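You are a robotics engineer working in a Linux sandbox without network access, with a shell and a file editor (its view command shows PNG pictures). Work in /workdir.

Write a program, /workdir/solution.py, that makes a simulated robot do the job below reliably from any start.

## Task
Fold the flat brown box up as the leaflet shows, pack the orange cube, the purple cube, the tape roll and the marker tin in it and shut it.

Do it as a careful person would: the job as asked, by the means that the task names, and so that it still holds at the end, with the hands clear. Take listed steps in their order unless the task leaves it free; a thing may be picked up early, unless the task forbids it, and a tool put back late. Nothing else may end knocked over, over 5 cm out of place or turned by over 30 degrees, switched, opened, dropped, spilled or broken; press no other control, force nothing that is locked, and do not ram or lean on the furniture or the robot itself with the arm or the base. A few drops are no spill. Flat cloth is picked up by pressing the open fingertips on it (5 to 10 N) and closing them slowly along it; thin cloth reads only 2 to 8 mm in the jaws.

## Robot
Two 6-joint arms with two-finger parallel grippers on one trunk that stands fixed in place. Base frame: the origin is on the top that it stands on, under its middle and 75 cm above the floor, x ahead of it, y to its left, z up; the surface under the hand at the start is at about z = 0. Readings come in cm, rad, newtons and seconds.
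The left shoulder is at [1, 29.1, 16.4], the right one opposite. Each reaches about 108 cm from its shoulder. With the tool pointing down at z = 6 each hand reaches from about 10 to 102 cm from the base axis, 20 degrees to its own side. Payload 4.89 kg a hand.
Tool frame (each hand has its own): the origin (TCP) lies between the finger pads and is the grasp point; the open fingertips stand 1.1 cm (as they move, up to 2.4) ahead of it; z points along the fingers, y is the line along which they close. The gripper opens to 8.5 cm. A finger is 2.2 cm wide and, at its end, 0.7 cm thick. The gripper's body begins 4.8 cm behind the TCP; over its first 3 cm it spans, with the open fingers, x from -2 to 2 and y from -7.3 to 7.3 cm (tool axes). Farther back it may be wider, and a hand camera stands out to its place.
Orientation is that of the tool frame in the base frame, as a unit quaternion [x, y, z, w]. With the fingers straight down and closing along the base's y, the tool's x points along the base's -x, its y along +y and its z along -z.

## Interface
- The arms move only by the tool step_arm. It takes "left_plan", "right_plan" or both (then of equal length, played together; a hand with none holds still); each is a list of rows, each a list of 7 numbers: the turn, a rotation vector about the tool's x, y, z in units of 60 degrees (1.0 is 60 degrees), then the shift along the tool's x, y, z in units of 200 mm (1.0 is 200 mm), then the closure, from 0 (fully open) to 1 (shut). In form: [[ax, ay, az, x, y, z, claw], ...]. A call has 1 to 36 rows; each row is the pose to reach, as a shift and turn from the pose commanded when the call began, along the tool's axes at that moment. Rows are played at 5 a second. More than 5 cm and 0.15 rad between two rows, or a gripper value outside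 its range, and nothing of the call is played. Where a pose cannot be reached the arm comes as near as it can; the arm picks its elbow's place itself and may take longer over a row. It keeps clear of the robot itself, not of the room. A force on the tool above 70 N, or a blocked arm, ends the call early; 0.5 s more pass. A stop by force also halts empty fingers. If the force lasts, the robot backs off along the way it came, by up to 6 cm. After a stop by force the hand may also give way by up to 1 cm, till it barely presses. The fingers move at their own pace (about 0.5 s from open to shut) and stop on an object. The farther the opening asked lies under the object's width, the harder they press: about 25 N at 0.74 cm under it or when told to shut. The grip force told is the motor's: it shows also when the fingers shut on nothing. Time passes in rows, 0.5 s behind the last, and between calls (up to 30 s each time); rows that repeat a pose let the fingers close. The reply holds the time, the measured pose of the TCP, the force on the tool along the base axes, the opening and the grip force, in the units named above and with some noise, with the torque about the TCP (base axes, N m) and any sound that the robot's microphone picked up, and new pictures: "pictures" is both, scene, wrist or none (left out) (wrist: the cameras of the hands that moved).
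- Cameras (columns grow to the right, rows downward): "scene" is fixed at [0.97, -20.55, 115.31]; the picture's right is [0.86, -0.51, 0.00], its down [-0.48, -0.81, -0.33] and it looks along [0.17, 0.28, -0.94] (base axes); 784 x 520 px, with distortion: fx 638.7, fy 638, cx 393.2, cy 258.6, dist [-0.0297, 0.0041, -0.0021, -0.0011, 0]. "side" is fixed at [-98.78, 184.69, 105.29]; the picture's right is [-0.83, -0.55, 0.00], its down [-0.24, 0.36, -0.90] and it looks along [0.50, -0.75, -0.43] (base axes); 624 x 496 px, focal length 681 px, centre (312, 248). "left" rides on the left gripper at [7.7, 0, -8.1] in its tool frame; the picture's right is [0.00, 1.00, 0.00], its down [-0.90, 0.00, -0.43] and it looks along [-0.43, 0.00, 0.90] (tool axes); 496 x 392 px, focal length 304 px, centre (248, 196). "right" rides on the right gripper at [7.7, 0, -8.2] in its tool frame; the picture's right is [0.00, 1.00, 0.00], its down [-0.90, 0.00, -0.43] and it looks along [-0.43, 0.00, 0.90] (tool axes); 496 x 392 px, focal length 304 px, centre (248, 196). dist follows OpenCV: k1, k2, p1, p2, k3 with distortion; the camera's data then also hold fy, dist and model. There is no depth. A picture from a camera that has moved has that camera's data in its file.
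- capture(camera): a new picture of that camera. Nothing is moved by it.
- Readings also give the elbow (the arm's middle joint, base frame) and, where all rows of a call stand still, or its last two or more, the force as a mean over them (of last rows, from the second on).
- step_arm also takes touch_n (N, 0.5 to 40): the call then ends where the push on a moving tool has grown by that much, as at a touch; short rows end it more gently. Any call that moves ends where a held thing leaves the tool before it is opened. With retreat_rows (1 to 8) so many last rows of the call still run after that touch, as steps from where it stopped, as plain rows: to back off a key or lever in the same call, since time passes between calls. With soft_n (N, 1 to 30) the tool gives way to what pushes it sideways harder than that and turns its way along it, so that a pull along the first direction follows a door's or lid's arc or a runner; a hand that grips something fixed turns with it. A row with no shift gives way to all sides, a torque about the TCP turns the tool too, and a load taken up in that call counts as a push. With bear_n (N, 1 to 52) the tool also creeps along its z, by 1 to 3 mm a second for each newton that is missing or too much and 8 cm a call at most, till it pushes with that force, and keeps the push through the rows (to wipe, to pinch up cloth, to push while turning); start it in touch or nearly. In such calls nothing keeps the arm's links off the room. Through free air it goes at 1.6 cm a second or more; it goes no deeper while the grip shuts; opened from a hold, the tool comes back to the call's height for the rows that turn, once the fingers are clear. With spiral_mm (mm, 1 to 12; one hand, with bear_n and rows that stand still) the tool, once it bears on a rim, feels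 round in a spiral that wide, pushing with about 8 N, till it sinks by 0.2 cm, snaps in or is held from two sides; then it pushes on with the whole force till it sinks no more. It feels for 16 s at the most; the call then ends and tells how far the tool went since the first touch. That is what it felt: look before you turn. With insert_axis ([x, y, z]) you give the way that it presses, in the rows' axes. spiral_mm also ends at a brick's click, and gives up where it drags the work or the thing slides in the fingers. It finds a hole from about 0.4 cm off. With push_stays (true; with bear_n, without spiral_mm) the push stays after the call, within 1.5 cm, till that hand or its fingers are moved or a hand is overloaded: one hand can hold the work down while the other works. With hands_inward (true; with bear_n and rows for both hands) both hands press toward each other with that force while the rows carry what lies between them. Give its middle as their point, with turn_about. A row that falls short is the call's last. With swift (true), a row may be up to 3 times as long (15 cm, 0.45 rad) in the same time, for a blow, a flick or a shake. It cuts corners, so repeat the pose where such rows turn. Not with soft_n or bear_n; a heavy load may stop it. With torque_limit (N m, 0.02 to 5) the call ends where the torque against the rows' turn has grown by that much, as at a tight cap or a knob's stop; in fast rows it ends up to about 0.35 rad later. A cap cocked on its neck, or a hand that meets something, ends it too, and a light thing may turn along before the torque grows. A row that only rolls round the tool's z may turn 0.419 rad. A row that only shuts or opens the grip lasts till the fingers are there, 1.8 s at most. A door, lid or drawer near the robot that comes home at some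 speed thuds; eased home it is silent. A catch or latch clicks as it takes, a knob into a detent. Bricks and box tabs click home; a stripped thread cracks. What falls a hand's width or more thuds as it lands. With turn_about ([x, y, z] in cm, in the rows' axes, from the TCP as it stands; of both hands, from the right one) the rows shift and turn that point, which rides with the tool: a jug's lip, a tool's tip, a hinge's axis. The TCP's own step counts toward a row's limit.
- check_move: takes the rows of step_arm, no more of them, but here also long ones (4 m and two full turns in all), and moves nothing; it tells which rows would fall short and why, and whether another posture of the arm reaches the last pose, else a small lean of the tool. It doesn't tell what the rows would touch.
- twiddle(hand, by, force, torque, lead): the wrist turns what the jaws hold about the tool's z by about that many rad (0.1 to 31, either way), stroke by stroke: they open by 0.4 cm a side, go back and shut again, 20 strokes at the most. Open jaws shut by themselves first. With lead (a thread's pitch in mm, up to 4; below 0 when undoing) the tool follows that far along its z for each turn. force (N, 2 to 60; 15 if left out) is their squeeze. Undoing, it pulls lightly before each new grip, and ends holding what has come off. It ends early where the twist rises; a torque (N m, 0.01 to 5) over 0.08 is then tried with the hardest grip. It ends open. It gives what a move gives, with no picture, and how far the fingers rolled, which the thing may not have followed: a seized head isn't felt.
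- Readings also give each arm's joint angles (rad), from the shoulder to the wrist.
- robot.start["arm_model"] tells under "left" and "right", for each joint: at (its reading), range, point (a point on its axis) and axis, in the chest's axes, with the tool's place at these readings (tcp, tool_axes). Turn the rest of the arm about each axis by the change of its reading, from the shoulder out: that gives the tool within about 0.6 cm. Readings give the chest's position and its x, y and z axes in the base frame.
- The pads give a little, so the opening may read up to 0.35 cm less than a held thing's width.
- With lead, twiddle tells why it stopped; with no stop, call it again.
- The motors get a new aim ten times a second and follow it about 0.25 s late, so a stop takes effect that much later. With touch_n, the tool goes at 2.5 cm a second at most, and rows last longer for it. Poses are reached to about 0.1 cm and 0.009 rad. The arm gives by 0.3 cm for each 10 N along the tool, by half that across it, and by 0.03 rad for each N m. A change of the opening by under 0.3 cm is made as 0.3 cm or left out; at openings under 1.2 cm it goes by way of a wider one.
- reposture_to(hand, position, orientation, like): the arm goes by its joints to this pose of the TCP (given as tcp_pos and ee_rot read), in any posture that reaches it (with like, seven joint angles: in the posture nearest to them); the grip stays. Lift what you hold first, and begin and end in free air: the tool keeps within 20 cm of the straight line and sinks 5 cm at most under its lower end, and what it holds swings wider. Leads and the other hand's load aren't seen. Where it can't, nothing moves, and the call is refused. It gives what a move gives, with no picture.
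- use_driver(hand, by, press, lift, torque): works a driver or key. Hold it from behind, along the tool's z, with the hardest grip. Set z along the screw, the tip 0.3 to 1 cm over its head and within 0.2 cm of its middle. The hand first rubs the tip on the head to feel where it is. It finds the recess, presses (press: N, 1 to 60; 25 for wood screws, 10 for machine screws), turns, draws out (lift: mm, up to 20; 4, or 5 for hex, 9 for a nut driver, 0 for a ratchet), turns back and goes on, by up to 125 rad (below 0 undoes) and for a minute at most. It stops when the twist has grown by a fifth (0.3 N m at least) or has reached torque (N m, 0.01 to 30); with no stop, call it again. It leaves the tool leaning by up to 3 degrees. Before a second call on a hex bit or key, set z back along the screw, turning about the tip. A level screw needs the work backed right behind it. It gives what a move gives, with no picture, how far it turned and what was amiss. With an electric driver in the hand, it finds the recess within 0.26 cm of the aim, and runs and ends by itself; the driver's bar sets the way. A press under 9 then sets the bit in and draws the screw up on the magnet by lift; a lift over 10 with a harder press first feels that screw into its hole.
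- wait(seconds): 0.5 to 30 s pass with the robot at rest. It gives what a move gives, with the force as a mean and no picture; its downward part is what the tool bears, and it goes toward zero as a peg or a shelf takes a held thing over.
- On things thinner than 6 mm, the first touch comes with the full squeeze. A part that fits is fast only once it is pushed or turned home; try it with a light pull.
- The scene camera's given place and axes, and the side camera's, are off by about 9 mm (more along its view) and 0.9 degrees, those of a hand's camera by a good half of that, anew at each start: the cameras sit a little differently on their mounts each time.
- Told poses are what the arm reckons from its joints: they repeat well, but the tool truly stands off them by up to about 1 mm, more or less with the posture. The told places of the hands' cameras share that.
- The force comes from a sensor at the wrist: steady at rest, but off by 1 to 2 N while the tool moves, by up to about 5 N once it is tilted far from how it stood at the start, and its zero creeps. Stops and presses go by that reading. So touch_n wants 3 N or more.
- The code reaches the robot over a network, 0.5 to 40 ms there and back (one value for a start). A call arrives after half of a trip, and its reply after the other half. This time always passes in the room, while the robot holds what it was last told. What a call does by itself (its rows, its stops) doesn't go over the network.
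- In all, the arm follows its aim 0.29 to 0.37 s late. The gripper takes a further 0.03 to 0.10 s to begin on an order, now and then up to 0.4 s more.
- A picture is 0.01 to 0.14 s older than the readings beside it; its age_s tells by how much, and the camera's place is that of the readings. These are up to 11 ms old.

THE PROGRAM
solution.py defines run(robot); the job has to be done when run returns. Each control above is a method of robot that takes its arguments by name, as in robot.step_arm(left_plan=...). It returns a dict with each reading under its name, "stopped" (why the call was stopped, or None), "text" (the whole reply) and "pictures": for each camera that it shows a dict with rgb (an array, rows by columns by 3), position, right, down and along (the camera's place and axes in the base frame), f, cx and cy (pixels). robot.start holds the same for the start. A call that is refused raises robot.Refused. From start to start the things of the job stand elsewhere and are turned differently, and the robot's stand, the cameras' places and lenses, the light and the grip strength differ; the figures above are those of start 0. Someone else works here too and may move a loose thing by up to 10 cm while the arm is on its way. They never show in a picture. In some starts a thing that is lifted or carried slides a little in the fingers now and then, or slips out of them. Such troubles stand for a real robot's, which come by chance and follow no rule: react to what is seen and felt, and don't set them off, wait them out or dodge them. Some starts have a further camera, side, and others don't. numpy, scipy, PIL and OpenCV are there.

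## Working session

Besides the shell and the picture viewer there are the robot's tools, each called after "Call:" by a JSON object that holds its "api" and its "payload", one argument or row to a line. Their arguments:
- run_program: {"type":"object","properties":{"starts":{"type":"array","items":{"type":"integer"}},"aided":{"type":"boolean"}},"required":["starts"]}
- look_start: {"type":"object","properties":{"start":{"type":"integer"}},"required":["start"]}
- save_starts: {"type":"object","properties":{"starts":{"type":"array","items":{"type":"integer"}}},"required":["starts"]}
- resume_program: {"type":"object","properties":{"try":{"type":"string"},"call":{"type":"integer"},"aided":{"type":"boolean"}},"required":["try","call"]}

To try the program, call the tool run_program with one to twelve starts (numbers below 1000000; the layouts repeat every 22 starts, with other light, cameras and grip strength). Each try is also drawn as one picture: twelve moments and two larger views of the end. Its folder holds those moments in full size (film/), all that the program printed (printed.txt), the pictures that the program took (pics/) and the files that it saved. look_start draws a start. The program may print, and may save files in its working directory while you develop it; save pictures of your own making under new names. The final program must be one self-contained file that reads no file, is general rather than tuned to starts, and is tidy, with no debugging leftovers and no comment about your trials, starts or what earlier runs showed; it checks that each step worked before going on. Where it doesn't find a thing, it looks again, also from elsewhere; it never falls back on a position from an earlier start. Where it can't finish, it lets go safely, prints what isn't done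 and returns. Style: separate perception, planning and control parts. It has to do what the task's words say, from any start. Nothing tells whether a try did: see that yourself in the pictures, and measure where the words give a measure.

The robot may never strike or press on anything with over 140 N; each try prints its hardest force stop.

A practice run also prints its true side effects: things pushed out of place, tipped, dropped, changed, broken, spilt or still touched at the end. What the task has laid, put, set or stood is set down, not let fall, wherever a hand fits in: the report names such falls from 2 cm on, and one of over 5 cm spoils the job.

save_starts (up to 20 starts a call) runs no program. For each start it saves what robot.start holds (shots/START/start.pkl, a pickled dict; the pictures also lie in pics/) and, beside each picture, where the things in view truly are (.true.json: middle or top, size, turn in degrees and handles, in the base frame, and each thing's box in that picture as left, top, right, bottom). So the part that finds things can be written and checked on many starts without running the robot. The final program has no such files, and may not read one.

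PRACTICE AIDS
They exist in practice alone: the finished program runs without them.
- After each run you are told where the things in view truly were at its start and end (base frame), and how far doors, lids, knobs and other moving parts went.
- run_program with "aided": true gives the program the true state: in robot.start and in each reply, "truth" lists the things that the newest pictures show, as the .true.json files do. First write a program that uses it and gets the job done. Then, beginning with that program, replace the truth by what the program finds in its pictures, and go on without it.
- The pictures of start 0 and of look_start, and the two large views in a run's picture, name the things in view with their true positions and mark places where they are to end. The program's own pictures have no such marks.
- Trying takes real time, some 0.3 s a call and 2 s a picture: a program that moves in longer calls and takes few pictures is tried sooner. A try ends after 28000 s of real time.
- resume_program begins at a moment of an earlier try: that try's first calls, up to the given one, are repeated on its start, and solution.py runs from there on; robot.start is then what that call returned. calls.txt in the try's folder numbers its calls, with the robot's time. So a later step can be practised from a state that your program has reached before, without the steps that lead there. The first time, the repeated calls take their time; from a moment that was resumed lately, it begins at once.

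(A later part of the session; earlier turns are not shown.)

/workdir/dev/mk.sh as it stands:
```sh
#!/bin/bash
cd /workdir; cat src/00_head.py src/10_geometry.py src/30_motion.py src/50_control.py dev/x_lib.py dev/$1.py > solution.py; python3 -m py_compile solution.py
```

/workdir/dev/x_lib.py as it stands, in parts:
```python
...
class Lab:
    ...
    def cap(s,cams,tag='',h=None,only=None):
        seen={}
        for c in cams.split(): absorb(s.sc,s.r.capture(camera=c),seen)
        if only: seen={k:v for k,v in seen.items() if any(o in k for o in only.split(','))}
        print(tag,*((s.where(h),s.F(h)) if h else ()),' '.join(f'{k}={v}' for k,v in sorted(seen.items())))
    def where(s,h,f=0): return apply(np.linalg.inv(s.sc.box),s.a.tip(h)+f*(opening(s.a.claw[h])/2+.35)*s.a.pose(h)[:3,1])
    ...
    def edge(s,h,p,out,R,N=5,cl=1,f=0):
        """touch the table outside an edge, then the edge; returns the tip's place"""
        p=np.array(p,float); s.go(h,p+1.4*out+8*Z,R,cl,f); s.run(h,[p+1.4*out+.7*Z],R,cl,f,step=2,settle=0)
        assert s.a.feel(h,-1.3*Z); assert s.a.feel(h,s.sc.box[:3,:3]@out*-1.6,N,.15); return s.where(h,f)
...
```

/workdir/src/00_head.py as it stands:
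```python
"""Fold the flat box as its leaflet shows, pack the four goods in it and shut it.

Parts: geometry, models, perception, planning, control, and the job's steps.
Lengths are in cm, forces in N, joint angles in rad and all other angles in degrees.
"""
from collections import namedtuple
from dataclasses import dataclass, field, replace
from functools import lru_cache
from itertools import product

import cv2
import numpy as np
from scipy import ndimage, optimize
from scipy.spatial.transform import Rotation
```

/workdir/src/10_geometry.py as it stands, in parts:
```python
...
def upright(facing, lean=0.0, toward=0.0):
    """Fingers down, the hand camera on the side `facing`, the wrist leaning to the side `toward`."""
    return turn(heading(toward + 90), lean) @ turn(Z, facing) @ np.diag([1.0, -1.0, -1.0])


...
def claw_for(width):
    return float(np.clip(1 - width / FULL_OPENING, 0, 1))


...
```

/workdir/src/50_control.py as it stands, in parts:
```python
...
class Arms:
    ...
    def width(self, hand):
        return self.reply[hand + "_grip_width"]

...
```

Call:
{"api": "resume_program", "payload": {
  "try": "017_start11",
  "call": 104,
  "aided": true
}}

```text
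start 11: the program ran to its end; ended at 274 s after 32 calls; force stops 0; side effects: parcel is still touched; picture: runs/018_start11/film.png
truly, at the start (base frame, cm): flat brown box middle [9.6, -22.1, 0.2], turned 10.0 degrees; orange cube middle [13.2, -61.8, 2.1], turned -40.0 degrees; flat brown box inside top [9.6, -22.0, 0.3], turned 10.0 degrees; purple cube middle [19.5, -68.7, 2.1], turned -52.0 degrees; tape roll middle [5.4, -68.9, 1.4], turned -47.0 degrees; marker tin middle [11.8, -75.8, 1.9], turned -47.0 degrees; flat box leaflet middle [49.2, -23.0, 13.3], turned -90.0 degrees; small white box middle [48.1, 10.1, 3.4], turned -90.0 degrees; mailer box lid middle [74.0, -39.7, 7.5], turned to -0.0 degrees (shut 0.0, open 125.0); violet test lamp middle [43.6, -83.6, 4.2], turned 142.0 degrees; flat brown box right back ear middle [19.1, -7.8, 0.2], turned to 0.0 degrees (shut 90.0, open 0.0); large mailer box middle [77.2, -39.8, 4.1], turned -91.0 degrees; flat brown box right side middle [21.3, -20.0, 0.2], turned to 0.0 degrees (shut 90.0, open 0.0); test lamp switch middle [41.7, -86.1, 3.0], turned to 7.0 degrees (shut -7.0, open 7.0); flat brown box right lid wing middle [15.9, 4.1, 0.2], turned to 0.0 degrees (shut 90.0, open 0.0); flat brown box right front ear middle [23.5, -32.3, 0.2], turned to -0.0 degrees (shut 90.0, open 0.0)
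truly, at the end (base frame, cm): flat brown box middle [22.6, -6.0, 0.1], turned 17.0 degrees; orange cube middle [13.2, -61.8, 2.1], turned -40.0 degrees; flat brown box inside top [22.6, -5.8, 0.3], turned 17.0 degrees; purple cube middle [19.5, -68.7, 2.1], turned -52.0 degrees; tape roll middle [5.4, -68.9, 1.4], turned -47.0 degrees; marker tin middle [11.8, -75.8, 1.9], turned -47.0 degrees; flat brown box back wall middle [19.1, 6.0, 0.2], turned to 0.3 degrees (shut 90.0, open 0.0); flat brown box front wall middle [26.2, -17.9, 0.2], turned to -0.0 degrees (shut 90.0, open 0.0); flat brown box right front ear middle [33.0, -13.2, 3.7], turned to 83.7 degrees (shut 90.0, open 0.0); flat brown box left front ear middle [18.0, -17.8, 3.7], turned to 81.0 degrees (shut 90.0, open 0.0); flat brown box wall top middle [27.0, -20.6, 0.2], turned to 0.0 degrees (shut 90.0, open 0.0); flat brown box left side middle [12.6, -9.0, 2.4], turned to 64.2 degrees (shut 90.0, open 0.0); flat brown box left back ear middle [9.0, 2.9, 2.4], turned to -1.2 degrees (shut 90.0, open 0.0); flat brown box right back ear middle [27.5, 5.8, 3.6], turned to 82.6 degrees (shut 90.0, open 0.0); flat brown box inner wall middle [27.8, -23.3, 0.2], turned to -0.0 degrees (shut 90.0, open 0.0); flat brown box right side middle [32.7, -3.0, 2.4], turned to 64.1 degrees (shut 90.0, open 0.0)
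truly, parts that move: mailer box lid turns from 0 (shut) to 125 (open) degrees: -0 at the start, -0 to -0 on the way, -0 at the end; flat brown box right back ear turns from 90 (shut) to 0 (open) degrees: 0 at the start, -1.1 to 155.8 on the way, 82.6 at the end; flat brown box right side turns from 90 (shut) to 0 (open) degrees: 0 at the start, 0 to 88 on the way, 64.1 at the end; test lamp switch turns from -7 (shut) to 7 (open) degrees: 7 at the start, 7 to 7 on the way, 7 at the end; flat brown box right lid wing turns from 90 (shut) to 0 (open) degrees: 0 at the start, 0 to 0 on the way, 0 at the end; flat brown box right front ear turns from 90 (shut) to 0 (open) degrees: -0 at the start, -0 to 83.8 on the way, 83.7 at the end; flat brown box left front ear turns from 90 (shut) to 0 (open) degrees: -1.2 at the start, -1.2 to 153 on the way, 81 at the end; flat brown box back wall turns from 90 (shut) to 0 (open) degrees: 0.1 at the start, 0 to 0.3 on the way, 0.3 at the end
pair right R# 0 room 1.8 hold (-2, 6) (45, 0, 0) 3.7 gap 3.5
[  0.02 -20.37   0.23]
push [  0.05 -22.52   0.16] [ 0.8  -0.45  3.6 ] L side=64.2 R front ear=83.7 R side=64.1
20 [ -0.06 -21.94   3.52] [ 0.24  0.45 -0.6 ] L side=64.2 R front ear=83.7 R side=64.1
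50 [ -0.05 -18.87   7.75] [ 0.1  -0.35 -0.1 ] L front ear=81.0 L side=64.2 R front ear=83.7 R side=64.1
75 [ -0.04 -14.81   9.06] [-0.13  0.25 -0.4 ] L front ear=81.0 L side=64.2 R front ear=83.7 R side=64.1
90 [  0.03 -12.85   8.62] [-0.12 -0.07  0.  ] L front ear=81.0 L side=64.2 R front ear=83.7 R side=64.1
('al', 20) [ -0.   -11.08   8.52] [ 0.41 -0.02 -0.4 ] L front ear=81.0 L side=64.2 R front ear=83.7 R side=64.1
('al', 45) [ 0.03 -9.76  7.75] [-0.41  0.02  0.  ] L front ear=81.0 L side=64.2 R front ear=83.7 R side=64.1
('al', 70) [ 0.04 -8.88  6.5 ] [0.21 0.35 0.4 ] L front ear=81.0 L side=64.2 R front ear=83.7 R side=64.1
('al', 90) [ 0.   -8.77  5.22] [0.35 0.1  0.6 ] L front ear=81.0 L side=64.2 R front ear=83.7 R side=64.1
```

```bash
cd /workdir; grep -n capture runs/018_start11/calls.txt | sed -n '1,100p' | tail -12 | head -3; sed -n '105,122p' runs/018_start11/calls.txt | tr '\n' ';'
cat > dev/x4.py <<'EOF'
def run(robot):
    L=Lab(robot,{'right side':64,'left side':64,'right front ear':84,'left front ear':81,'right back ear':82},(49.2,-23,-90),(22.6,-6.0,17)); a=L.a; a.pressing['left']=40
    cl=1; w='right'
    R=upright(180); f=0
    L.run(w,[[0,-22,12]],R,1,step=2)
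    e=L.edge(w,[0,-20.35,0],-Y,R,4,cl,f); print(e)
    arc=lambda t,r:np.array([0,e[1]+10.45-r*np.cos(np.radians(t)),e[2]-.05+r*np.sin(np.radians(t))])
    K='front,side,rim,inner'
    L.run(w,[arc(0,10.2)],R,cl,f); L.cap('right','push',w,K)
    L.run(w,[arc(t,10.15) for t in np.linspace(0,20,8)],R,cl,f); L.cap('right',20,w,K)
    L.run(w,[arc(t,10.1) for t in np.linspace(20,50,8)],R,cl,f); L.cap('right',50,w,K)
    L.run(w,[arc(t,r) for t,r in zip(np.linspace(50,75,8),np.linspace(10.1,9.3,8))],R,cl,f); L.cap('right',75,w,K)
    L.run(w,[[0,-10.7,8.8]],R,cl,f); L.cap('right',90,w,K)
    for al in (20,45,65,80):
        L.run(w,[[0,-10.2+3.5*np.sin(np.radians(al)),5.4+3.5*np.cos(np.radians(al))]],R,cl,f); L.cap('right left',('al',al),w,K)
EOF
dev/mk.sh x4
```

```text
118:118 259.9 s capture
120:120 262.7 s capture
122:122 265.6 s capture
105 232.2 s step_arm;106 237.6 s step_arm;107 240.1 s step_arm;108 241.5 s step_arm;109 243.1 s step_arm;110 245.7 s step_arm;111 249.7 s step_arm;112 251.2 s step_arm;113 252.7 s step_arm;114 255.6 s step_arm;115 257.0 s step_arm;116 257.0 s capture;117 259.9 s step_arm;118 259.9 s capture;119 262.7 s step_arm;120 262.7 s capture;121 265.6 s step_arm;122 265.6 s capture;
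```

Call:
{"api": "resume_program", "payload": {
  "try": "018_start11",
  "call": 111,
  "aided": true
}}

```text
start 11: the program ran to its end; ended at 277 s after 27 calls; force stops 0; side effects: parcel is still touched; picture: runs/019_start11/film.png
truly, at the start (base frame, cm): flat brown box middle [9.6, -22.1, 0.2], turned 10.0 degrees; orange cube middle [13.2, -61.8, 2.1], turned -40.0 degrees; flat brown box inside top [9.6, -22.0, 0.3], turned 10.0 degrees; purple cube middle [19.5, -68.7, 2.1], turned -52.0 degrees; tape roll middle [5.4, -68.9, 1.4], turned -47.0 degrees; marker tin middle [11.8, -75.8, 1.9], turned -47.0 degrees; flat box leaflet middle [49.2, -23.0, 13.3], turned -90.0 degrees; small white box middle [48.1, 10.1, 3.4], turned -90.0 degrees; mailer box lid middle [74.0, -39.7, 7.5], turned to -0.0 degrees (shut 0.0, open 125.0); violet test lamp middle [43.6, -83.6, 4.2], turned 142.0 degrees; flat brown box right back ear middle [19.1, -7.8, 0.2], turned to 0.0 degrees (shut 90.0, open 0.0); large mailer box middle [77.2, -39.8, 4.1], turned -91.0 degrees; flat brown box right side middle [21.3, -20.0, 0.2], turned to 0.0 degrees (shut 90.0, open 0.0); test lamp switch middle [41.7, -86.1, 3.0], turned to 7.0 degrees (shut -7.0, open 7.0); flat brown box right lid wing middle [15.9, 4.1, 0.2], turned to 0.0 degrees (shut 90.0, open 0.0); flat brown box right front ear middle [23.5, -32.3, 0.2], turned to -0.0 degrees (shut 90.0, open 0.0)
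truly, at the end (base frame, cm): flat brown box middle [22.6, -6.0, 0.1], turned 17.0 degrees; orange cube middle [13.2, -61.8, 2.1], turned -40.0 degrees; flat brown box inside top [22.6, -5.8, 0.3], turned 17.0 degrees; purple cube middle [19.5, -68.7, 2.1], turned -52.0 degrees; tape roll middle [5.4, -68.9, 1.4], turned -47.0 degrees; marker tin middle [11.8, -75.8, 1.9], turned -47.0 degrees; flat brown box back wall middle [19.1, 6.0, 0.2], turned to 0.3 degrees (shut 90.0, open 0.0); flat brown box left front ear middle [17.9, -17.8, 3.7], turned to 81.0 degrees (shut 90.0, open 0.0); flat brown box right front ear middle [33.0, -13.2, 3.7], turned to 83.7 degrees (shut 90.0, open 0.0); flat brown box front wall middle [26.2, -17.9, 0.2], turned to 0.7 degrees (shut 90.0, open 0.0); flat brown box left side middle [12.6, -8.9, 2.4], turned to 64.2 degrees (shut 90.0, open 0.0); flat brown box left back ear middle [9.0, 2.9, 2.4], turned to -1.2 degrees (shut 90.0, open 0.0); flat brown box right back ear middle [27.5, 5.8, 3.6], turned to 82.6 degrees (shut 90.0, open 0.0); flat brown box wall top middle [27.0, -20.6, 0.2], turned to -0.7 degrees (shut 90.0, open 0.0); flat brown box right side middle [32.7, -3.0, 2.4], turned to 64.1 degrees (shut 90.0, open 0.0); flat brown box inner wall middle [27.8, -23.3, 0.2], turned to -0.8 degrees (shut 90.0, open 0.0)
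truly, parts that move: mailer box lid turns from 0 (shut) to 125 (open) degrees: -0 at the start, -0 to -0 on the way, -0 at the end; flat brown box right back ear turns from 90 (shut) to 0 (open) degrees: 0 at the start, 0 to 82.6 on the way, 82.6 at the end; flat brown box right side turns from 90 (shut) to 0 (open) degrees: 0 at the start, 0 to 64.2 on the way, 64.1 at the end; test lamp switch turns from -7 (shut) to 7 (open) degrees: 7 at the start, 7 to 7 on the way, 7 at the end; flat brown box right lid wing turns from 90 (shut) to 0 (open) degrees: 0 at the start, 0 to 0 on the way, 0 at the end; flat brown box right front ear turns from 90 (shut) to 0 (open) degrees: -0 at the start, -0 to 83.7 on the way, 83.7 at the end; flat brown box left side turns from 90 (shut) to 0 (open) degrees: 64.2 at the start, 64.2 to 64.2 on the way, 64.2 at the end; flat brown box left front ear turns from 90 (shut) to 0 (open) degrees: 81.1 at the start, 81 to 81.1 on the way, 81 at the end
[  0.08 -21.02   0.08]
push [  0.07 -20.93   0.05] [ 1.66 -6.89  2.  ] L front ear=81.0 L side=64.2 R front ear=83.7 R side=64.1
20 [  0.05 -20.23   3.46] [ 1.49 -6.42  0.2 ] L front ear=81.0 L side=64.2 R front ear=83.7 R side=64.1 front=10.7 inner=8.3 rim=9.2
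50 [ -0.05 -17.02   7.7 ] [-0.25 -0.13 -1.1 ] L front ear=81.0 L side=64.2 R front ear=83.7 R side=64.1 front=0.7 inner=-0.8 rim=-0.7
75 [  0.02 -12.93   9.03] [-0.08 -0.6   0.1 ] L front ear=81.0 L side=64.2 R front ear=83.7 R side=64.1 front=0.7 inner=-0.8 rim=-0.7
90 [ -0.04 -10.67   8.77] [-0.15 -0.16 -0.1 ] L front ear=81.0 L side=64.2 R front ear=83.7 R side=64.1 front=0.7 inner=-0.8 rim=-0.7
('al', 20) [-0.04 -8.99  8.7 ] [ 0.48 -0.15 -0.1 ] L front ear=81.0 L side=64.2 R front ear=83.7 R side=64.1 front=0.7 inner=-0.8 rim=-0.7
('al', 45) [-0.01 -7.7   7.86] [ 0.02 -0.63  0.3 ] L front ear=81.0 L side=64.2 R front ear=83.7 R side=64.1 front=0.7 inner=-0.8 rim=-0.7
('al', 65) [-0.02 -6.91  6.9 ] [-0.22 -0.04  0.4 ] L front ear=81.0 L side=64.2 R front ear=83.7 R side=64.1 front=0.7 inner=-0.8 rim=-0.7
('al', 80) [-0.09 -6.7   6.01] [-0.55  0.59  0.1 ] L front ear=81.0 L side=64.2 R front ear=83.7 R side=64.1 front=0.7 inner=-0.8 rim=-0.7
```

```bash
cd /workdir; sed -n '112,120p' runs/019_start11/calls.txt | tr '\n' ';'
cat > dev/x4.py <<'EOF'
def run(robot):
    L=Lab(robot,{'right side':64,'left side':64,'right front ear':84,'left front ear':81,'right back ear':82},(49.2,-23,-90),(22.6,-6.0,17)); a=L.a; a.pressing['left']=40
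    cl=1; w='right'
    R=upright(180); f=0
    L.run(w,[[0,-22,12]],R,1,step=2)
    e=L.edge(w,[0,-20.35,0],-Y,R,4,cl,f); print(e)
    arc=lambda t,r:np.array([0,e[1]+5.15-r*np.cos(np.radians(t)),e[2]-.05+r*np.sin(np.radians(t))])
    K='front,rim,inner'
    L.run(w,[arc(0,4.65)],R,cl,f); L.cap('right','push',w,K)
    for t0,t1 in ((0,20),(20,40),(40,60),(60,80),(80,100)):
        L.run(w,[arc(t,4.65) for t in np.linspace(t0,t1,5)],R,cl,f); L.cap('right left',t1,w,K)
    L.run(w,[arc(t,4.2) for t in np.linspace(100,125,5)],R,cl,f); L.cap('right left',125,w,K)
    L.run(w,[[0,-17,4],[0,-21,5],[0,-21,9]],R,cl,f,step=1.5); L.cap('right left','free',w,K)
EOF
dev/mk.sh x4
```

```text
112 251.6 s step_arm;113 252.8 s step_arm;114 254.2 s step_arm;115 255.8 s step_arm;116 258.0 s step_arm;117 259.4 s step_arm;118 259.4 s capture;119 262.2 s step_arm;120 262.3 s capture;
```

Call:
{"api": "resume_program", "payload": {
  "try": "018_start11",
  "call": 111,
  "aided": true
}}

```text
start 11: the program ran to its end; ended at 276 s after 28 calls; force stops 0; side effects: parcel is still touched; picture: runs/020_start11/film.png
truly, at the start (base frame, cm): flat brown box middle [9.6, -22.1, 0.2], turned 10.0 degrees; orange cube middle [13.2, -61.8, 2.1], turned -40.0 degrees; flat brown box inside top [9.6, -22.0, 0.3], turned 10.0 degrees; purple cube middle [19.5, -68.7, 2.1], turned -52.0 degrees; tape roll middle [5.4, -68.9, 1.4], turned -47.0 degrees; marker tin middle [11.8, -75.8, 1.9], turned -47.0 degrees; flat box leaflet middle [49.2, -23.0, 13.3], turned -90.0 degrees; small white box middle [48.1, 10.1, 3.4], turned -90.0 degrees; mailer box lid middle [74.0, -39.7, 7.5], turned to -0.0 degrees (shut 0.0, open 125.0); violet test lamp middle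 [43.6, -83.6, 4.2], turned 142.0 degrees; flat brown box right back ear middle [19.1, -7.8, 0.2], turned to 0.0 degrees (shut 90.0, open 0.0); large mailer box middle [77.2, -39.8, 4.1], turned -91.0 degrees; flat brown box right side middle [21.3, -20.0, 0.2], turned to 0.0 degrees (shut 90.0, open 0.0); test lamp switch middle [41.7, -86.1, 3.0], turned to 7.0 degrees (shut -7.0, open 7.0); flat brown box right lid wing middle [15.9, 4.1, 0.2], turned to 0.0 degrees (shut 90.0, open 0.0); flat brown box right front ear middle [23.5, -32.3, 0.2], turned to -0.0 degrees (shut 90.0, open 0.0)
truly, at the end (base frame, cm): flat brown box middle [22.6, -5.9, 0.1], turned 17.0 degrees; orange cube middle [13.2, -61.8, 2.1], turned -40.0 degrees; flat brown box inside top [22.6, -5.8, 0.3], turned 17.0 degrees; purple cube middle [19.5, -68.7, 2.1], turned -52.0 degrees; tape roll middle [5.4, -68.9, 1.4], turned -47.0 degrees; marker tin middle [11.8, -75.8, 1.9], turned -47.0 degrees; flat brown box back wall middle [19.1, 6.0, 0.2], turned to 0.3 degrees (shut 90.0, open 0.0); flat brown box inner wall middle [27.4, -21.9, 2.4], turned to 61.2 degrees (shut 90.0, open 0.0); flat brown box left side middle [12.6, -8.9, 2.4], turned to 64.2 degrees (shut 90.0, open 0.0); flat brown box left back ear middle [9.0, 2.9, 2.4], turned to -1.2 degrees (shut 90.0, open 0.0); flat brown box right back ear middle [27.5, 5.9, 3.6], turned to 82.6 degrees (shut 90.0, open 0.0); flat brown box wall top middle [27.0, -20.6, 0.2], turned to 2.8 degrees (shut 90.0, open 0.0); flat brown box right side middle [32.7, -2.9, 2.4], turned to 64.1 degrees (shut 90.0, open 0.0); flat brown box front wall middle [26.2, -17.8, 0.2], turned to -0.0 degrees (shut 90.0, open 0.0); flat brown box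 left front ear middle [17.9, -17.8, 3.7], turned to 81.0 degrees (shut 90.0, open 0.0); flat brown box right front ear middle [33.0, -13.2, 3.7], turned to 83.7 degrees (shut 90.0, open 0.0)
truly, parts that move: mailer box lid turns from 0 (shut) to 125 (open) degrees: -0 at the start, -0 to -0 on the way, -0 at the end; flat brown box right back ear turns from 90 (shut) to 0 (open) degrees: 0 at the start, 0 to 82.6 on the way, 82.6 at the end; flat brown box right side turns from 90 (shut) to 0 (open) degrees: 0 at the start, 0 to 64.2 on the way, 64.1 at the end; test lamp switch turns from -7 (shut) to 7 (open) degrees: 7 at the start, 7 to 7 on the way, 7 at the end; flat brown box right lid wing turns from 90 (shut) to 0 (open) degrees: 0 at the start, 0 to 0 on the way, 0 at the end; flat brown box right front ear turns from 90 (shut) to 0 (open) degrees: -0 at the start, -0 to 83.7 on the way, 83.7 at the end; flat brown box back wall turns from 90 (shut) to 0 (open) degrees: 0.2 at the start, 0.2 to 0.3 on the way, 0.3 at the end; flat brown box left side turns from 90 (shut) to 0 (open) degrees: 64.2 at the start, 64.2 to 64.2 on the way, 64.2 at the end
[  0.08 -21.02   0.07]
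push [  0.08 -20.85   0.06] [  3.66 -13.67   0.6 ] L front ear=81.0
20 [  0.08 -20.61   1.67] [  0.91 -13.45   1.8 ] L front ear=81.0 R front ear=83.7 front=0.9 inner=8.4 rim=8.5
40 [  0.05 -19.78   3.13] [  1.92 -13.55   5.1 ] L front ear=81.0 R front ear=83.7 inner=20.8 rim=17.3
60 [  0.08 -18.41   4.34] [-0.2  -9.56  9.2 ] L front ear=81.0 R front ear=83.7 inner=44.3 rim=16.2
80 [  0.09 -16.76   4.92] [-0.45 -4.88 10.5 ] L front ear=81.0 R front ear=83.7 inner=69.7 rim=12.4
100 [ -0.02 -15.1    4.59] [-1.36 -2.41  1.6 ] L front ear=81.0 R front ear=83.7 front=1.6 inner=89.4 rim=15.0
125 [ -0.01 -13.46   3.45] [-0.04 -0.82  2.7 ] L front ear=81.0 R front ear=83.7 inner=118.8 rim=12.9
free [ -0.03 -21.02   8.95] [-0.33  0.62 -0.9 ] L front ear=81.0 R front ear=83.7 inner=61.2 rim=2.8
```

```bash
cd /workdir; tail -1 runs/020_start11/calls.txt
cat > dev/x4.py <<'EOF'
def run(robot):
    L=Lab(robot,{'right side':64,'left side':64,'right front ear':84,'left front ear':81,'right back ear':82},(49.2,-23,-90),(22.6,-5.9,17)); a=L.a; a.pressing['left']=40
    w='right'; R=upright(180); K='front,rim,inner,side'
    L.run(w,[[0,-16,9],[0,-16,2.3]],R,.3,step=2)
    L.run(w,[[0,-15.55,2.3]],R,1,step=.1); L.cap('right left','pinch',w,K); print(a.width(w))
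    arc=lambda t,r=5.65:np.array([0,-9.9-r*np.cos(np.radians(t)),2.3+r*np.sin(np.radians(t))])
    for t0,t1 in ((0,30),(30,60),(60,80),(80,95),(95,105)):
        L.run(w,[arc(t) for t in np.linspace(t0,t1,5)],R); L.cap('right left',t1,w,K)
    L.run(w,[arc(80)],R); L.run(w,[[0,-12.5,8]],R,.1); L.run(w,[[0,-12.5,14]],R,.1,step=2); L.cap('right left','free',w,K)
EOF
dev/mk.sh x4
```

```text
139 276.1 s capture
```

Call:
{"api": "resume_program", "payload": {
  "try": "020_start11",
  "call": 139,
  "aided": true
}}

```text
start 11: the program ran to its end; ended at 300 s after 24 calls; force stops 0; side effects: parcel is still touched; picture: runs/021_start11/film.png
truly, at the start (base frame, cm): flat brown box middle [9.6, -22.1, 0.2], turned 10.0 degrees; orange cube middle [13.2, -61.8, 2.1], turned -40.0 degrees; flat brown box inside top [9.6, -22.0, 0.3], turned 10.0 degrees; purple cube middle [19.5, -68.7, 2.1], turned -52.0 degrees; tape roll middle [5.4, -68.9, 1.4], turned -47.0 degrees; marker tin middle [11.8, -75.8, 1.9], turned -47.0 degrees; flat box leaflet middle [49.2, -23.0, 13.3], turned -90.0 degrees; small white box middle [48.1, 10.1, 3.4], turned -90.0 degrees; mailer box lid middle [74.0, -39.7, 7.5], turned to -0.0 degrees (shut 0.0, open 125.0); violet test lamp middle [43.6, -83.6, 4.2], turned 142.0 degrees; flat brown box right back ear middle [19.1, -7.8, 0.2], turned to 0.0 degrees (shut 90.0, open 0.0); large mailer box middle [77.2, -39.8, 4.1], turned -91.0 degrees; flat brown box right side middle [21.3, -20.0, 0.2], turned to 0.0 degrees (shut 90.0, open 0.0); test lamp switch middle [41.7, -86.1, 3.0], turned to 7.0 degrees (shut -7.0, open 7.0); flat brown box right lid wing middle [15.9, 4.1, 0.2], turned to 0.0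 degrees (shut 90.0, open 0.0); flat brown box right front ear middle [23.5, -32.3, 0.2], turned to -0.0 degrees (shut 90.0, open 0.0)
truly, at the end (base frame, cm): flat brown box middle [22.6, -6.1, 0.1], turned 16.0 degrees; orange cube middle [13.2, -61.8, 2.1], turned -40.0 degrees; flat brown box inside top [22.5, -5.9, 0.3], turned 16.0 degrees; purple cube middle [19.5, -68.7, 2.1], turned -52.0 degrees; tape roll middle [5.4, -68.9, 1.4], turned -47.0 degrees; marker tin middle [11.8, -75.8, 1.9], turned -47.0 degrees; flat brown box back wall middle [19.2, 5.9, 0.2], turned to 0.3 degrees (shut 90.0, open 0.0); flat brown box inner wall middle [26.5, -19.7, 7.0], turned to 15.3 degrees (shut 90.0, open 0.0); flat brown box left side middle [12.4, -9.0, 2.4], turned to 62.2 degrees (shut 90.0, open 0.0); flat brown box left back ear middle [9.0, 2.9, 2.3], turned to -1.1 degrees (shut 90.0, open 0.0); flat brown box right back ear middle [27.6, 5.7, 3.6], turned to 82.6 degrees (shut 90.0, open 0.0); flat brown box wall top middle [26.2, -18.7, 4.4], turned to 4.2 degrees (shut 90.0, open 0.0); flat brown box front wall middle [25.7, -17.1, 2.1], turned to 52.1 degrees (shut 90.0, open 0.0); flat brown box right side middle [32.8, -3.2, 2.4], turned to 62.3 degrees (shut 90.0, open 0.0); flat brown box left front ear middle [17.7, -17.9, 3.7], turned to 81.1 degrees (shut 90.0, open 0.0); flat brown box right front ear middle [33.0, -13.4, 3.7], turned to 83.8 degrees (shut 90.0, open 0.0)
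truly, parts that move: mailer box lid turns from 0 (shut) to 125 (open) degrees: -0 at the start, -0 to -0 on the way, -0 at the end; flat brown box right back ear turns from 90 (shut) to 0 (open) degrees: 0 at the start, 0 to 82.6 on the way, 82.6 at the end; flat brown box right side turns from 90 (shut) to 0 (open) degrees: 0 at the start, 0 to 64.2 on the way, 62.3 at the end; test lamp switch turns from -7 (shut) to 7 (open) degrees: 7 at the start, 7 to 7 on the way, 7 at the end; flat brown box right lid wing turns from 90 (shut) to 0 (open) degrees: 0 at the start, 0 to 0 on the way, 0 at the end; flat brown box right front ear turns from 90 (shut) to 0 (open) degrees: -0 at the start, -0 to 121.6 on the way, 83.8 at the end; flat brown box back wall turns from 90 (shut) to 0 (open) degrees: 0.2 at the start, 0.2 to 1.1 on the way, 0.3 at the end; flat brown box left side turns from 90 (shut) to 0 (open) degrees: 64.2 at the start, 62.2 to 64.2 on the way, 62.2 at the end
pinch [ -0.01 -15.61   2.35] [-0.65 -3.15  0.7 ] L front ear=81.0 L side=64.2 R side=64.1 front=2.5 inner=79.7 rim=8.0
0.31
30 [  0.02 -14.78   5.06] [ 0.63  0.02 -3.8 ] L front ear=81.0 L side=64.2 R front ear=83.7 R side=64.1 front=31.5 inner=52.1 rim=6.3
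60 [  0.23 -12.64   7.25] [ 0.69 -0.51 -8.  ] L front ear=81.0 L side=64.2 R front ear=83.7 R side=64.1 front=60.2 inner=26.3 rim=2.8
80 [  0.08 -10.83   7.91] [ 3.1  -2.24 -7.3 ] L front ear=84.2 L side=64.2 R side=64.1 front=79.1 inner=8.5 rim=2.1
95 [ 0.08 -9.54  7.95] [ 4.1  -4.19 -7.1 ] L front ear=94.5 L side=64.2 R side=64.1 front=92.3 inner=-4.2 rim=2.0
105 [ 0.07 -8.6   7.84] [ 3.52 -6.94 -6.2 ] L front ear=121.4 L side=62.6 R front ear=121.6 R side=62.7 front=101.6 inner=-13.1 rim=2.0
free [ -0.03 -12.47  14.01] [-0.36  0.21 -0.4 ] L front ear=81.1 L side=62.2 R front ear=83.8 R side=62.3 front=52.1 inner=15.3 rim=4.2
```

```bash
cd /workdir; tail -1 runs/021_start11/calls.txt
cat > dev/x4.py <<'EOF'
def run(robot):
    L=Lab(robot,{'right side':64,'left side':64,'right front ear':84,'left front ear':81,'right back ear':82},(49.2,-23,-90),(22.6,-6.1,16.3)); a=L.a; a.pressing['left']=40
    w='right'; R=upright(180); K='front,rim,inner,side'
    L.run(w,[[0,-17,14],[0,-17,7]],R,1,step=2)
    L.run(w,[[0,-10.7,8]],R); L.cap('right left',90,w,K)
    for al in (25,50,70,85):
        L.run(w,[[0,-10.2+3.5*np.sin(np.radians(al)),5.6+3.3*np.cos(np.radians(al))]],R); L.cap('right left',('al',al),w,K)
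    L.run(w,[[0,-6.5,5.9]]*2,R,[.7,.45],1,step=.1); L.cap('right left','open',w,K); print(a.width(w))
    for y,z in ((-6.5,5),(-6.5,4),(-6.9,3),(-7.3,2)):
        L.run(w,[[0,y,z]],R,claw_for(y+10.3-.35),1); L.cap('right left',(y,z),w,K); print(a.width(w))
    for wd in (2,1.2,0):
        L.run(w,[[0,-10.05+max(wd,.95)/2,1.5]],R,claw_for(wd)); L.cap('right left',wd,w,K); print(a.width(w))
    L.run(w,[[0,-9.6,1.5]],R,.6);L.run(w,[[0,-9.6,12]],R,.6,step=2); L.cap('right left','free',w,K)
EOF
dev/mk.sh x4
```

```text
163 299.7 s capture
```

Call:
{"api": "resume_program", "payload": {
  "try": "021_start11",
  "call": 163,
  "aided": true
}}

```text
start 11: the program crashed; ended at 326 s after 29 calls; force stops 0; side effects: parcel is still touched; parcel front is still touched; parcel inner is still touched; picture: runs/022_start11/film.png
truly, at the start (base frame, cm): flat brown box middle [9.6, -22.1, 0.2], turned 10.0 degrees; orange cube middle [13.2, -61.8, 2.1], turned -40.0 degrees; flat brown box inside top [9.6, -22.0, 0.3], turned 10.0 degrees; purple cube middle [19.5, -68.7, 2.1], turned -52.0 degrees; tape roll middle [5.4, -68.9, 1.4], turned -47.0 degrees; marker tin middle [11.8, -75.8, 1.9], turned -47.0 degrees; flat box leaflet middle [49.2, -23.0, 13.3], turned -90.0 degrees; small white box middle [48.1, 10.1, 3.4], turned -90.0 degrees; mailer box lid middle [74.0, -39.7, 7.5], turned to -0.0 degrees (shut 0.0, open 125.0); violet test lamp middle [43.6, -83.6, 4.2], turned 142.0 degrees; flat brown box right back ear middle [19.1, -7.8, 0.2], turned to 0.0 degrees (shut 90.0, open 0.0); large mailer box middle [77.2, -39.8, 4.1], turned -91.0 degrees; flat brown box right side middle [21.3, -20.0, 0.2], turned to 0.0 degrees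 (shut 90.0, open 0.0); test lamp switch middle [41.7, -86.1, 3.0], turned to 7.0 degrees (shut -7.0, open 7.0); flat brown box right lid wing middle [15.9, 4.1, 0.2], turned to 0.0 degrees (shut 90.0, open 0.0); flat brown box right front ear middle [23.5, -32.3, 0.2], turned to -0.0 degrees (shut 90.0, open 0.0)
truly, at the end (base frame, cm): flat brown box middle [22.6, -6.1, 0.1], turned 16.0 degrees; orange cube middle [13.2, -61.8, 2.1], turned -40.0 degrees; flat brown box inside top [22.6, -6.0, 0.3], turned 16.0 degrees; purple cube middle [19.5, -68.7, 2.1], turned -52.0 degrees; tape roll middle [5.4, -68.9, 1.4], turned -47.0 degrees; marker tin middle [11.8, -75.8, 1.9], turned -47.0 degrees; flat brown box wall top middle [25.3, -15.3, 5.5], turned to 10.1 degrees (shut 90.0, open 0.0); flat brown box inner wall middle [24.6, -12.9, 6.0], turned to 71.8 degrees (shut 90.0, open 0.0); flat brown box front wall middle [25.3, -15.5, 2.7], turned to 92.8 degrees (shut 90.0, open 0.0); flat brown box back wall middle [19.2, 5.8, 0.2], turned to 0.4 degrees (shut 90.0, open 0.0); flat brown box left front ear middle [17.7, -16.3, 3.3], turned to 113.7 degrees (shut 90.0, open 0.0); flat brown box left side middle [12.9, -8.9, 2.6], turned to 73.8 degrees (shut 90.0, open 0.0); flat brown box right back ear middle [27.0, 5.5, 3.3], turned to 82.5 degrees (shut 90.0, open 0.0); flat brown box left back ear middle [9.5, 3.0, 2.5], turned to -1.1 degrees (shut 90.0, open 0.0); flat brown box right side middle [32.3, -3.3, 2.6], turned to 74.1 degrees (shut 90.0, open 0.0); flat brown box lid middle [16.0, 17.3, 0.2], turned to -0.4 degrees (shut 90.0, open 0.0)
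truly, parts that move: mailer box lid turns from 0 (shut) to 125 (open) degrees: -0 at the start, -0 to -0 on the way, -0 at the end; flat brown box right back ear turns from 90 (shut) to 0 (open) degrees: 0 at the start, 0 to 82.6 on the way, 82.5 at the end; flat brown box right side turns from 90 (shut) to 0 (open) degrees: 0 at the start, 0 to 74.1 on the way, 74.1 at the end; test lamp switch turns from -7 (shut) to 7 (open) degrees: 7 at the start, 7 to 7 on the way, 7 at the end; flat brown box right lid wing turns from 90 (shut) to 0 (open) degrees: 0 at the start, 0 to 0 on the way, 0 at the end; flat brown box right front ear turns from 90 (shut) to 0 (open) degrees: -0 at the start, -0 to 128.5 on the way, 113 at the end; flat brown box back wall turns from 90 (shut) to 0 (open) degrees: 0.3 at the start, 0.3 to 1.1 on the way, 0.4 at the end; flat brown box inner wall turns from 90 (shut) to 0 (open) degrees: 61.2 at the start, -13.1 to 79.7 on the way, 71.8 at the end
90 [  0.01 -10.75   8.01] [ 0.14 -0.25 -0.1 ] L front ear=84.3 L side=62.2 R front ear=84.4 R side=62.3 front=79.9 inner=29.0 rim=6.2
('al', 25) [-0.01 -8.8   8.55] [ 0.18 -1.2  -0.3 ] L front ear=91.6 L side=62.2 R front ear=91.6 R side=62.3 front=86.8 inner=34.2 rim=6.9
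('al', 50) [-0.05 -7.6   7.77] [ 1.08 -0.94  1.9 ] L front ear=101.7 L side=62.8 R front ear=101.6 R side=62.9 front=90.6 inner=46.7 rim=8.4
('al', 70) [-0.01 -6.94  6.98] [-1.15  1.06  7.2 ] L front ear=111.4 L side=65.4 R front ear=111.3 R side=65.6 front=93.3 inner=57.6 rim=9.5
('al', 85) [ 0.09 -6.56  6.42] [ 0.    4.37 13.1 ] L front ear=122.1 L side=68.9 R front ear=121.9 R side=69.0 front=98.5 inner=60.5 rim=9.6
open [ 0.08 -9.09  6.22] [-0.93  3.28  8.7 ] L front ear=125.4 L side=71.0 R front ear=125.1 R side=71.2 front=98.0 inner=64.2 rim=11.4
4.77
(-6.5, 5) [ 0.06 -8.35  5.97] [-4.14  4.41 26.3 ] L front ear=128.7 L side=73.0 R front ear=128.5 R side=73.1 front=98.7 inner=65.8 rim=12.4
3.63
(-6.5, 4) [ 0.11 -8.61  4.23] [ 1.46 -0.    6.7 ] L front ear=112.8 L side=72.2 R front ear=112.1 R side=72.5 front=90.3 inner=72.1 rim=10.6
4.0
(-6.9, 3) [ 0.11 -8.78  3.49] [-0.18  0.47 12.3 ] L front ear=110.0 L side=72.3 R front ear=109.4 R side=72.5 front=90.9 inner=70.3 rim=9.9
3.88
Traceback (most recent call last):
  File "solution.py", line 589, in run
    L.run(w,[[0,y,z]],R,claw_for(y+10.3-.35),1); L.cap('right left',(y,z),w,K); print(a.width(w))
    ~~~~~^^^^^^^^^^^^^^^^^^^^^^^^^^^^^^^^^^^^^^
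  File "solution.py", line 537, in run
    r=s.a.follow(h,[s.T(p,R,c,f) for p,c in zip(pts,cls)],cls,**kw)
  File "solution.py", line 460, in follow
    return self.play(hand, rows + rows[-1:] * settle, **options)
           ~~~~~~~~~^^^^^^^^^^^^^^^^^^^^^^^^^^^^^^^^^^^^^^^^^^^^
  File "solution.py", line 447, in play
    raise Failed(f"the {hand} hand's move ended early ({stopped or 'out of reach'})")
<run_path>.Failed: the right hand's move ended early (stopped in row 4 (right hand): the held thing left the tool; the commanded pose is now the measured one)
```

```bash
cd /workdir; 
cat > dev/x4.py <<'EOF'
def run(robot):
    L=Lab(robot,{'right side':70,'left side':135},(49.2,-23,-90),(22.5,-5.9,17)); a=L.a; a.pressing['left']=40
    w='right'; R=upright(-90); K='L ,BOX,front,back'
    for t in (145,152,159,166,173,179):
        th=np.radians(t); r=4.0
        L.run(w,[[-(9.4+r*np.cos(th)+.15*np.sin(th)+.63),3,.15+r*np.sin(th)-.15*np.cos(th)]],R,step=.3); L.cap('right left',t,w,K)
    L.run(w,[[-7.5,3,3.2],[-11,3,3.8],[-13,3,3.8],[-13,3,9]],R,step=1.5); L.cap('right left','free',w,K)
EOF
dev/mk.sh x4
```

```text
(no output)
```

Call:
{"api": "resume_program", "payload": {
  "try": "013_start11",
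  "call": 47,
  "aided": true
}}

```text
start 11: the program ran to its end; ended at 111 s after 21 calls; force stops 0; side effects: parcel is still touched; picture: runs/023_start11/film.png
truly, at the start (base frame, cm): flat brown box middle [9.6, -22.1, 0.2], turned 10.0 degrees; orange cube middle [13.2, -61.8, 2.1], turned -40.0 degrees; flat brown box inside top [9.6, -22.0, 0.3], turned 10.0 degrees; purple cube middle [19.5, -68.7, 2.1], turned -52.0 degrees; tape roll middle [5.4, -68.9, 1.4], turned -47.0 degrees; marker tin middle [11.8, -75.8, 1.9], turned -47.0 degrees; flat box leaflet middle [49.2, -23.0, 13.3], turned -90.0 degrees; small white box middle [48.1, 10.1, 3.4], turned -90.0 degrees; mailer box lid middle [74.0, -39.7, 7.5], turned to -0.0 degrees (shut 0.0, open 125.0); violet test lamp middle [43.6, -83.6, 4.2], turned 142.0 degrees; flat brown box right back ear middle [19.1, -7.8, 0.2], turned to 0.0 degrees (shut 90.0, open 0.0); large mailer box middle [77.2, -39.8, 4.1], turned -91.0 degrees; flat brown box right side middle [21.3, -20.0, 0.2], turned to 0.0 degrees (shut 90.0, open 0.0); test lamp switch middle [41.7, -86.1, 3.0], turned to 7.0 degrees (shut -7.0, open 7.0); flat brown box right lid wing middle [15.9, 4.1, 0.2], turned to 0.0 degrees (shut 90.0, open 0.0); flat brown box right front ear middle [23.5, -32.3, 0.2], turned to -0.0 degrees (shut 90.0, open 0.0)
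truly, at the end (base frame, cm): flat brown box middle [22.5, -5.9, 0.2], turned 17.0 degrees; orange cube middle [13.2, -61.8, 2.1], turned -40.0 degrees; flat brown box inside top [22.4, -5.7, 0.3], turned 17.0 degrees; purple cube middle [19.5, -68.7, 2.1], turned -52.0 degrees; tape roll middle [5.4, -68.9, 1.4], turned -47.0 degrees; marker tin middle [11.8, -75.8, 1.9], turned -47.0 degrees; flat brown box right side middle [32.3, -3.0, 2.5], turned to 70.5 degrees (shut 90.0, open 0.0); flat brown box left side middle [13.7, -8.5, 2.7], turned to 94.7 degrees (shut 90.0, open 0.0); flat brown box right back ear middle [28.8, 8.9, 2.5], turned to -1.1 degrees (shut 90.0, open 0.0); flat brown box back wall middle [18.9, 6.0, 0.2], turned to 0.4 degrees (shut 90.0, open 0.0); flat brown box left back ear middle [8.5, 2.1, 2.8], turned to -42.5 degrees (shut 90.0, open 0.0); flat brown box right front ear middle [35.9, -14.9, 2.5], turned to -1.1 degrees (shut 90.0, open 0.0); flat brown box left front ear middle [15.2, -20.3, 2.8], turned to -42.4 degrees (shut 90.0, open 0.0); flat brown box front wall middle [26.1, -17.8, 0.2], turned to 0.0 degrees (shut 90.0, open 0.0); flat brown box wall top middle [26.9, -20.5, 0.2], turned to 0.0 degrees (shut 90.0, open 0.0); flat brown box right lid wing middle [25.9, 20.9, 0.2], turned to 0.0 degrees (shut 90.0, open 0.0)
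truly, parts that move: mailer box lid turns from 0 (shut) to 125 (open) degrees: -0 at the start, -0 to -0 on the way, -0 at the end; flat brown box right back ear turns from 90 (shut) to 0 (open) degrees: 0 at the start, -2.7 to 0.2 on the way, -1.1 at the end; flat brown box right side turns from 90 (shut) to 0 (open) degrees: 0 at the start, 0 to 135.8 on the way, 70.5 at the end; test lamp switch turns from -7 (shut) to 7 (open) degrees: 7 at the start, 7 to 7 on the way, 7 at the end; flat brown box right lid wing turns from 90 (shut) to 0 (open) degrees: 0 at the start, 0 to 0 on the way, 0 at the end; flat brown box right front ear turns from 90 (shut) to 0 (open) degrees: -0 at the start, -2.7 to 0.2 on the way, -1.1 at the end; flat brown box back wall turns from 90 (shut) to 0 (open) degrees: -0 at the start, -0 to 0.4 on the way, 0.4 at the end; flat brown box left side turns from 90 (shut) to 0 (open) degrees: 0 at the start, 0 to 162 on the way, 94.7 at the end
145 [-6.92  3.1   2.6 ] [-2.52  3.38 10.2 ] BOX=(22.5, -5.9, 0.1, 17.0, 0) L back ear=-13.6 L front ear=-13.7 L side=141.2 R back ear=-1.1 R front ear=-1.1
152 [-6.68  3.1   2.27] [-3.38  0.93 13.3 ] BOX=(22.5, -5.9, 0.1, 17.0, 0) L back ear=-26.9 L front ear=-26.9 L side=146.2 R back ear=-1.1 R front ear=-1.1
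159 [-6.43  3.09  1.83] [-1.74  1.16 12.8 ] BOX=(22.5, -5.9, 0.1, 17.0, 0) L back ear=-55.1 L front ear=-55.2 L side=154.3 R back ear=-1.1 R front ear=-1.1
166 [-6.26  3.06  1.48] [-2.57  0.47 17.1 ] BOX=(22.5, -5.9, 0.1, 17.0, 0) L back ear=-75.2 L front ear=-75.3 L side=160.1 R back ear=-1.1 R front ear=-1.1
173 [-6.24  3.1   1.37] [-7.08 -1.6  28.5 ] BOX=(22.5, -5.9, 0.1, 17.0, 0) L back ear=-78.9 L front ear=-78.8 L side=161.4 R back ear=-1.1 R front ear=-1.1
179 [-6.22  3.11  1.33] [-10.07  -3.19  41.6 ] BOX=(22.5, -5.9, 0.1, 17.0, 0) L back ear=-78.9 L front ear=-78.8 L side=162.0 R back ear=-1.1 R front ear=-1.1
free [-13.15   2.97   8.6 ] [ 0.29 -0.09 -1.1 ] BOX=(22.5, -5.9, 0.2, 17.0, 0) L back ear=-42.5 L front ear=-42.4 L side=94.7 R back ear=-1.1 R front ear=-1.1
```

```bash
cd /workdir; 
cat > dev/x4.py <<'EOF'
def run(robot):
    L=Lab(robot,{'right side':70,'left side':135},(49.2,-23,-90),(22.5,-5.9,17)); a=L.a; a.pressing['left']=40
    w='right'; R=upright(-90); K='L '
    robot.wait(seconds=30); L.cap('right','held',w,K)
    P=lambda t,r=4.0:[-(9.4+r*np.cos(np.radians(t))+.15*np.sin(np.radians(t))+.63),3,.15+r*np.sin(np.radians(t))-.15*np.cos(np.radians(t))]
    L.run(w,[P(t) for t in (120,100,80)]+[[-12.5,3,3.5]],R,step=1.5); L.cap('right','free',w,K)
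    for pk in (148,155,160,165):
        L.run(w,[P(t) for t in np.linspace(80,pk,9)],R,step=1); L.cap('right',pk,w,K)
        L.run(w,[P(t) for t in (140,120,100,80)]+[[-12.5,3,3.5]],R,step=1.5); L.cap('right','free',w,K)
    robot.wait(seconds=30); L.cap('right','later',w,K)
EOF
dev/mk.sh x4
```

```text
(no output)
```

Call:
{"api": "resume_program", "payload": {
  "try": "013_start11",
  "call": 47,
  "aided": true
}}

```text
start 11: the program ran to its end; ended at 184 s after 22 calls; force stops 0; side effects: parcel is still touched; picture: runs/024_start11/film.png
truly, at the start (base frame, cm): flat brown box middle [9.6, -22.1, 0.2], turned 10.0 degrees; orange cube middle [13.2, -61.8, 2.1], turned -40.0 degrees; flat brown box inside top [9.6, -22.0, 0.3], turned 10.0 degrees; purple cube middle [19.5, -68.7, 2.1], turned -52.0 degrees; tape roll middle [5.4, -68.9, 1.4], turned -47.0 degrees; marker tin middle [11.8, -75.8, 1.9], turned -47.0 degrees; flat box leaflet middle [49.2, -23.0, 13.3], turned -90.0 degrees; small white box middle [48.1, 10.1, 3.4], turned -90.0 degrees; mailer box lid middle [74.0, -39.7, 7.5], turned to -0.0 degrees (shut 0.0, open 125.0); violet test lamp middle [43.6, -83.6, 4.2], turned 142.0 degrees; flat brown box right back ear middle [19.1, -7.8, 0.2], turned to 0.0 degrees (shut 90.0, open 0.0); large mailer box middle [77.2, -39.8, 4.1], turned -91.0 degrees; flat brown box right side middle [21.3, -20.0, 0.2], turned to 0.0 degrees (shut 90.0, open 0.0); test lamp switch middle [41.7, -86.1, 3.0], turned to 7.0 degrees (shut -7.0, open 7.0); flat brown box right lid wing middle [15.9, 4.1, 0.2], turned to 0.0 degrees (shut 90.0, open 0.0); flat brown box right front ear middle [23.5, -32.3, 0.2], turned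 to -0.0 degrees (shut 90.0, open 0.0)
truly, at the end (base frame, cm): flat brown box middle [22.5, -6.0, 0.2], turned 16.0 degrees; orange cube middle [13.2, -61.8, 2.1], turned -40.0 degrees; flat brown box inside top [22.5, -5.9, 0.3], turned 16.0 degrees; purple cube middle [19.5, -68.7, 2.1], turned -52.0 degrees; tape roll middle [5.4, -68.9, 1.4], turned -47.0 degrees; marker tin middle [11.8, -75.8, 1.9], turned -47.0 degrees; flat brown box right side middle [32.3, -3.1, 2.5], turned to 70.5 degrees (shut 90.0, open 0.0); flat brown box left side middle [13.5, -8.7, 2.7], turned to 90.6 degrees (shut 90.0, open 0.0); flat brown box left back ear middle [8.6, 2.2, 2.7], turned to -35.4 degrees (shut 90.0, open 0.0); flat brown box right back ear middle [28.9, 8.8, 2.5], turned to -1.1 degrees (shut 90.0, open 0.0); flat brown box back wall middle [19.0, 5.9, 0.2], turned to 0.4 degrees (shut 90.0, open 0.0); flat brown box left front ear middle [15.3, -20.6, 2.7], turned to -35.4 degrees (shut 90.0, open 0.0); flat brown box right front ear middle [35.9, -15.1, 2.5], turned to -1.0 degrees (shut 90.0, open 0.0); flat brown box front wall middle [26.0, -17.9, 0.2], turned to 0.0 degrees (shut 90.0, open 0.0); flat brown box wall top middle [26.8, -20.7, 0.2], turned to -0.0 degrees (shut 90.0, open 0.0); flat brown box right lid wing middle [26.0, 20.7, 0.2], turned to 0.0 degrees (shut 90.0, open 0.0)
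truly, parts that move: mailer box lid turns from 0 (shut) to 125 (open) degrees: -0 at the start, -0 to -0 on the way, -0 at the end; flat brown box right back ear turns from 90 (shut) to 0 (open) degrees: 0 at the start, -1.1 to 0 on the way, -1.1 at the end; flat brown box right side turns from 90 (shut) to 0 (open) degrees: 0 at the start, 0 to 70.6 on the way, 70.5 at the end; test lamp switch turns from -7 (shut) to 7 (open) degrees: 7 at the start, 7 to 7 on the way, 7 at the end; flat brown box right lid wing turns from 90 (shut) to 0 (open) degrees: 0 at the start, 0 to 0 on the way, 0 at the end; flat brown box right front ear turns from 90 (shut) to 0 (open) degrees: -0 at the start, -1.1 to -0 on the way, -1 at the end; flat brown box left side turns from 90 (shut) to 0 (open) degrees: 135.3 at the start, 80.9 to 160 on the way, 90.6 at the end; flat brown box left back ear turns from 90 (shut) to 0 (open) degrees: -1.8 at the start, -74.7 to -1.1 on the way, -35.4 at the end
held [-7.    3.22  3.17] [ 1.52 -1.2   8.9 ] L back ear=-2.9 L front ear=-3.0 L side=135.9
free [-12.6    2.97   3.19] [0.28 0.23 0.  ] L back ear=-1.1 L front ear=-1.1 L side=80.9
148 [-7.09  2.97  2.25] [-8.87 -3.35  8.9 ] L back ear=-19.3 L front ear=-19.3 L side=143.5
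free [-12.64   2.98   3.2 ] [ 0.31  0.32 -0.3 ] L back ear=-5.0 L front ear=-5.0 L side=82.9
155 [-6.93  2.87  1.96] [-13.4   -3.54  12.9 ] L back ear=-33.0 L front ear=-33.1 L side=148.5
free [-12.67   2.99   3.17] [0.54 0.05 0.3 ] L back ear=-13.3 L front ear=-13.3 L side=85.0
160 [-6.67  3.02  1.64] [-11.21   0.09  11.2 ] L back ear=-58.2 L front ear=-58.3 L side=155.4
free [-12.64   2.94   3.19] [ 0.82 -0.03 -0.1 ] L back ear=-28.3 L front ear=-28.3 L side=87.7
165 [-6.53  2.98  1.38] [-10.33  -0.47  14.8 ] L back ear=-74.7 L front ear=-74.8 L side=160.0
free [-12.56   3.09   3.13] [0.59 0.25 0.3 ] L back ear=-35.4 L front ear=-35.4 L side=90.7
later [-12.56   3.09   3.13] [0.59 0.25 0.3 ] L back ear=-35.4 L front ear=-35.4 L side=90.6
```

```bash
cd /workdir; 
cat > dev/x4.py <<'EOF'
import time
def run(robot):
    L=Lab(robot,{'right side':70,'left side':135},(49.2,-23,-90),(22.5,-5.9,17)); a=L.a; a.pressing['left']=40
    w='right'; R=upright(-90); K='L side'
    P=lambda t,r=4.0:[-(9.4+r*np.cos(np.radians(t))+.15*np.sin(np.radians(t))+.63),3,.15+r*np.sin(np.radians(t))-.15*np.cos(np.radians(t))]
    p0=L.where(w)-[0,0,.2]
    for holds in ([5],[10],[15],[30],[30,30],[30]*4):
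        t0=time.time()
        for s in holds: robot.wait(seconds=s)
        print('real',round(time.time()-t0,1)); L.cap('right',holds,w,K)
        L.run(w,[P(t) for t in (120,100,80)]+[[-12.5,3,3.5]],R,step=1.5); L.cap('right','free',None,K)
        L.run(w,[P(t) for t in np.linspace(80,125,4)]+[p0],R,step=1)
EOF
dev/mk.sh x4
```

```text
(no output)
```

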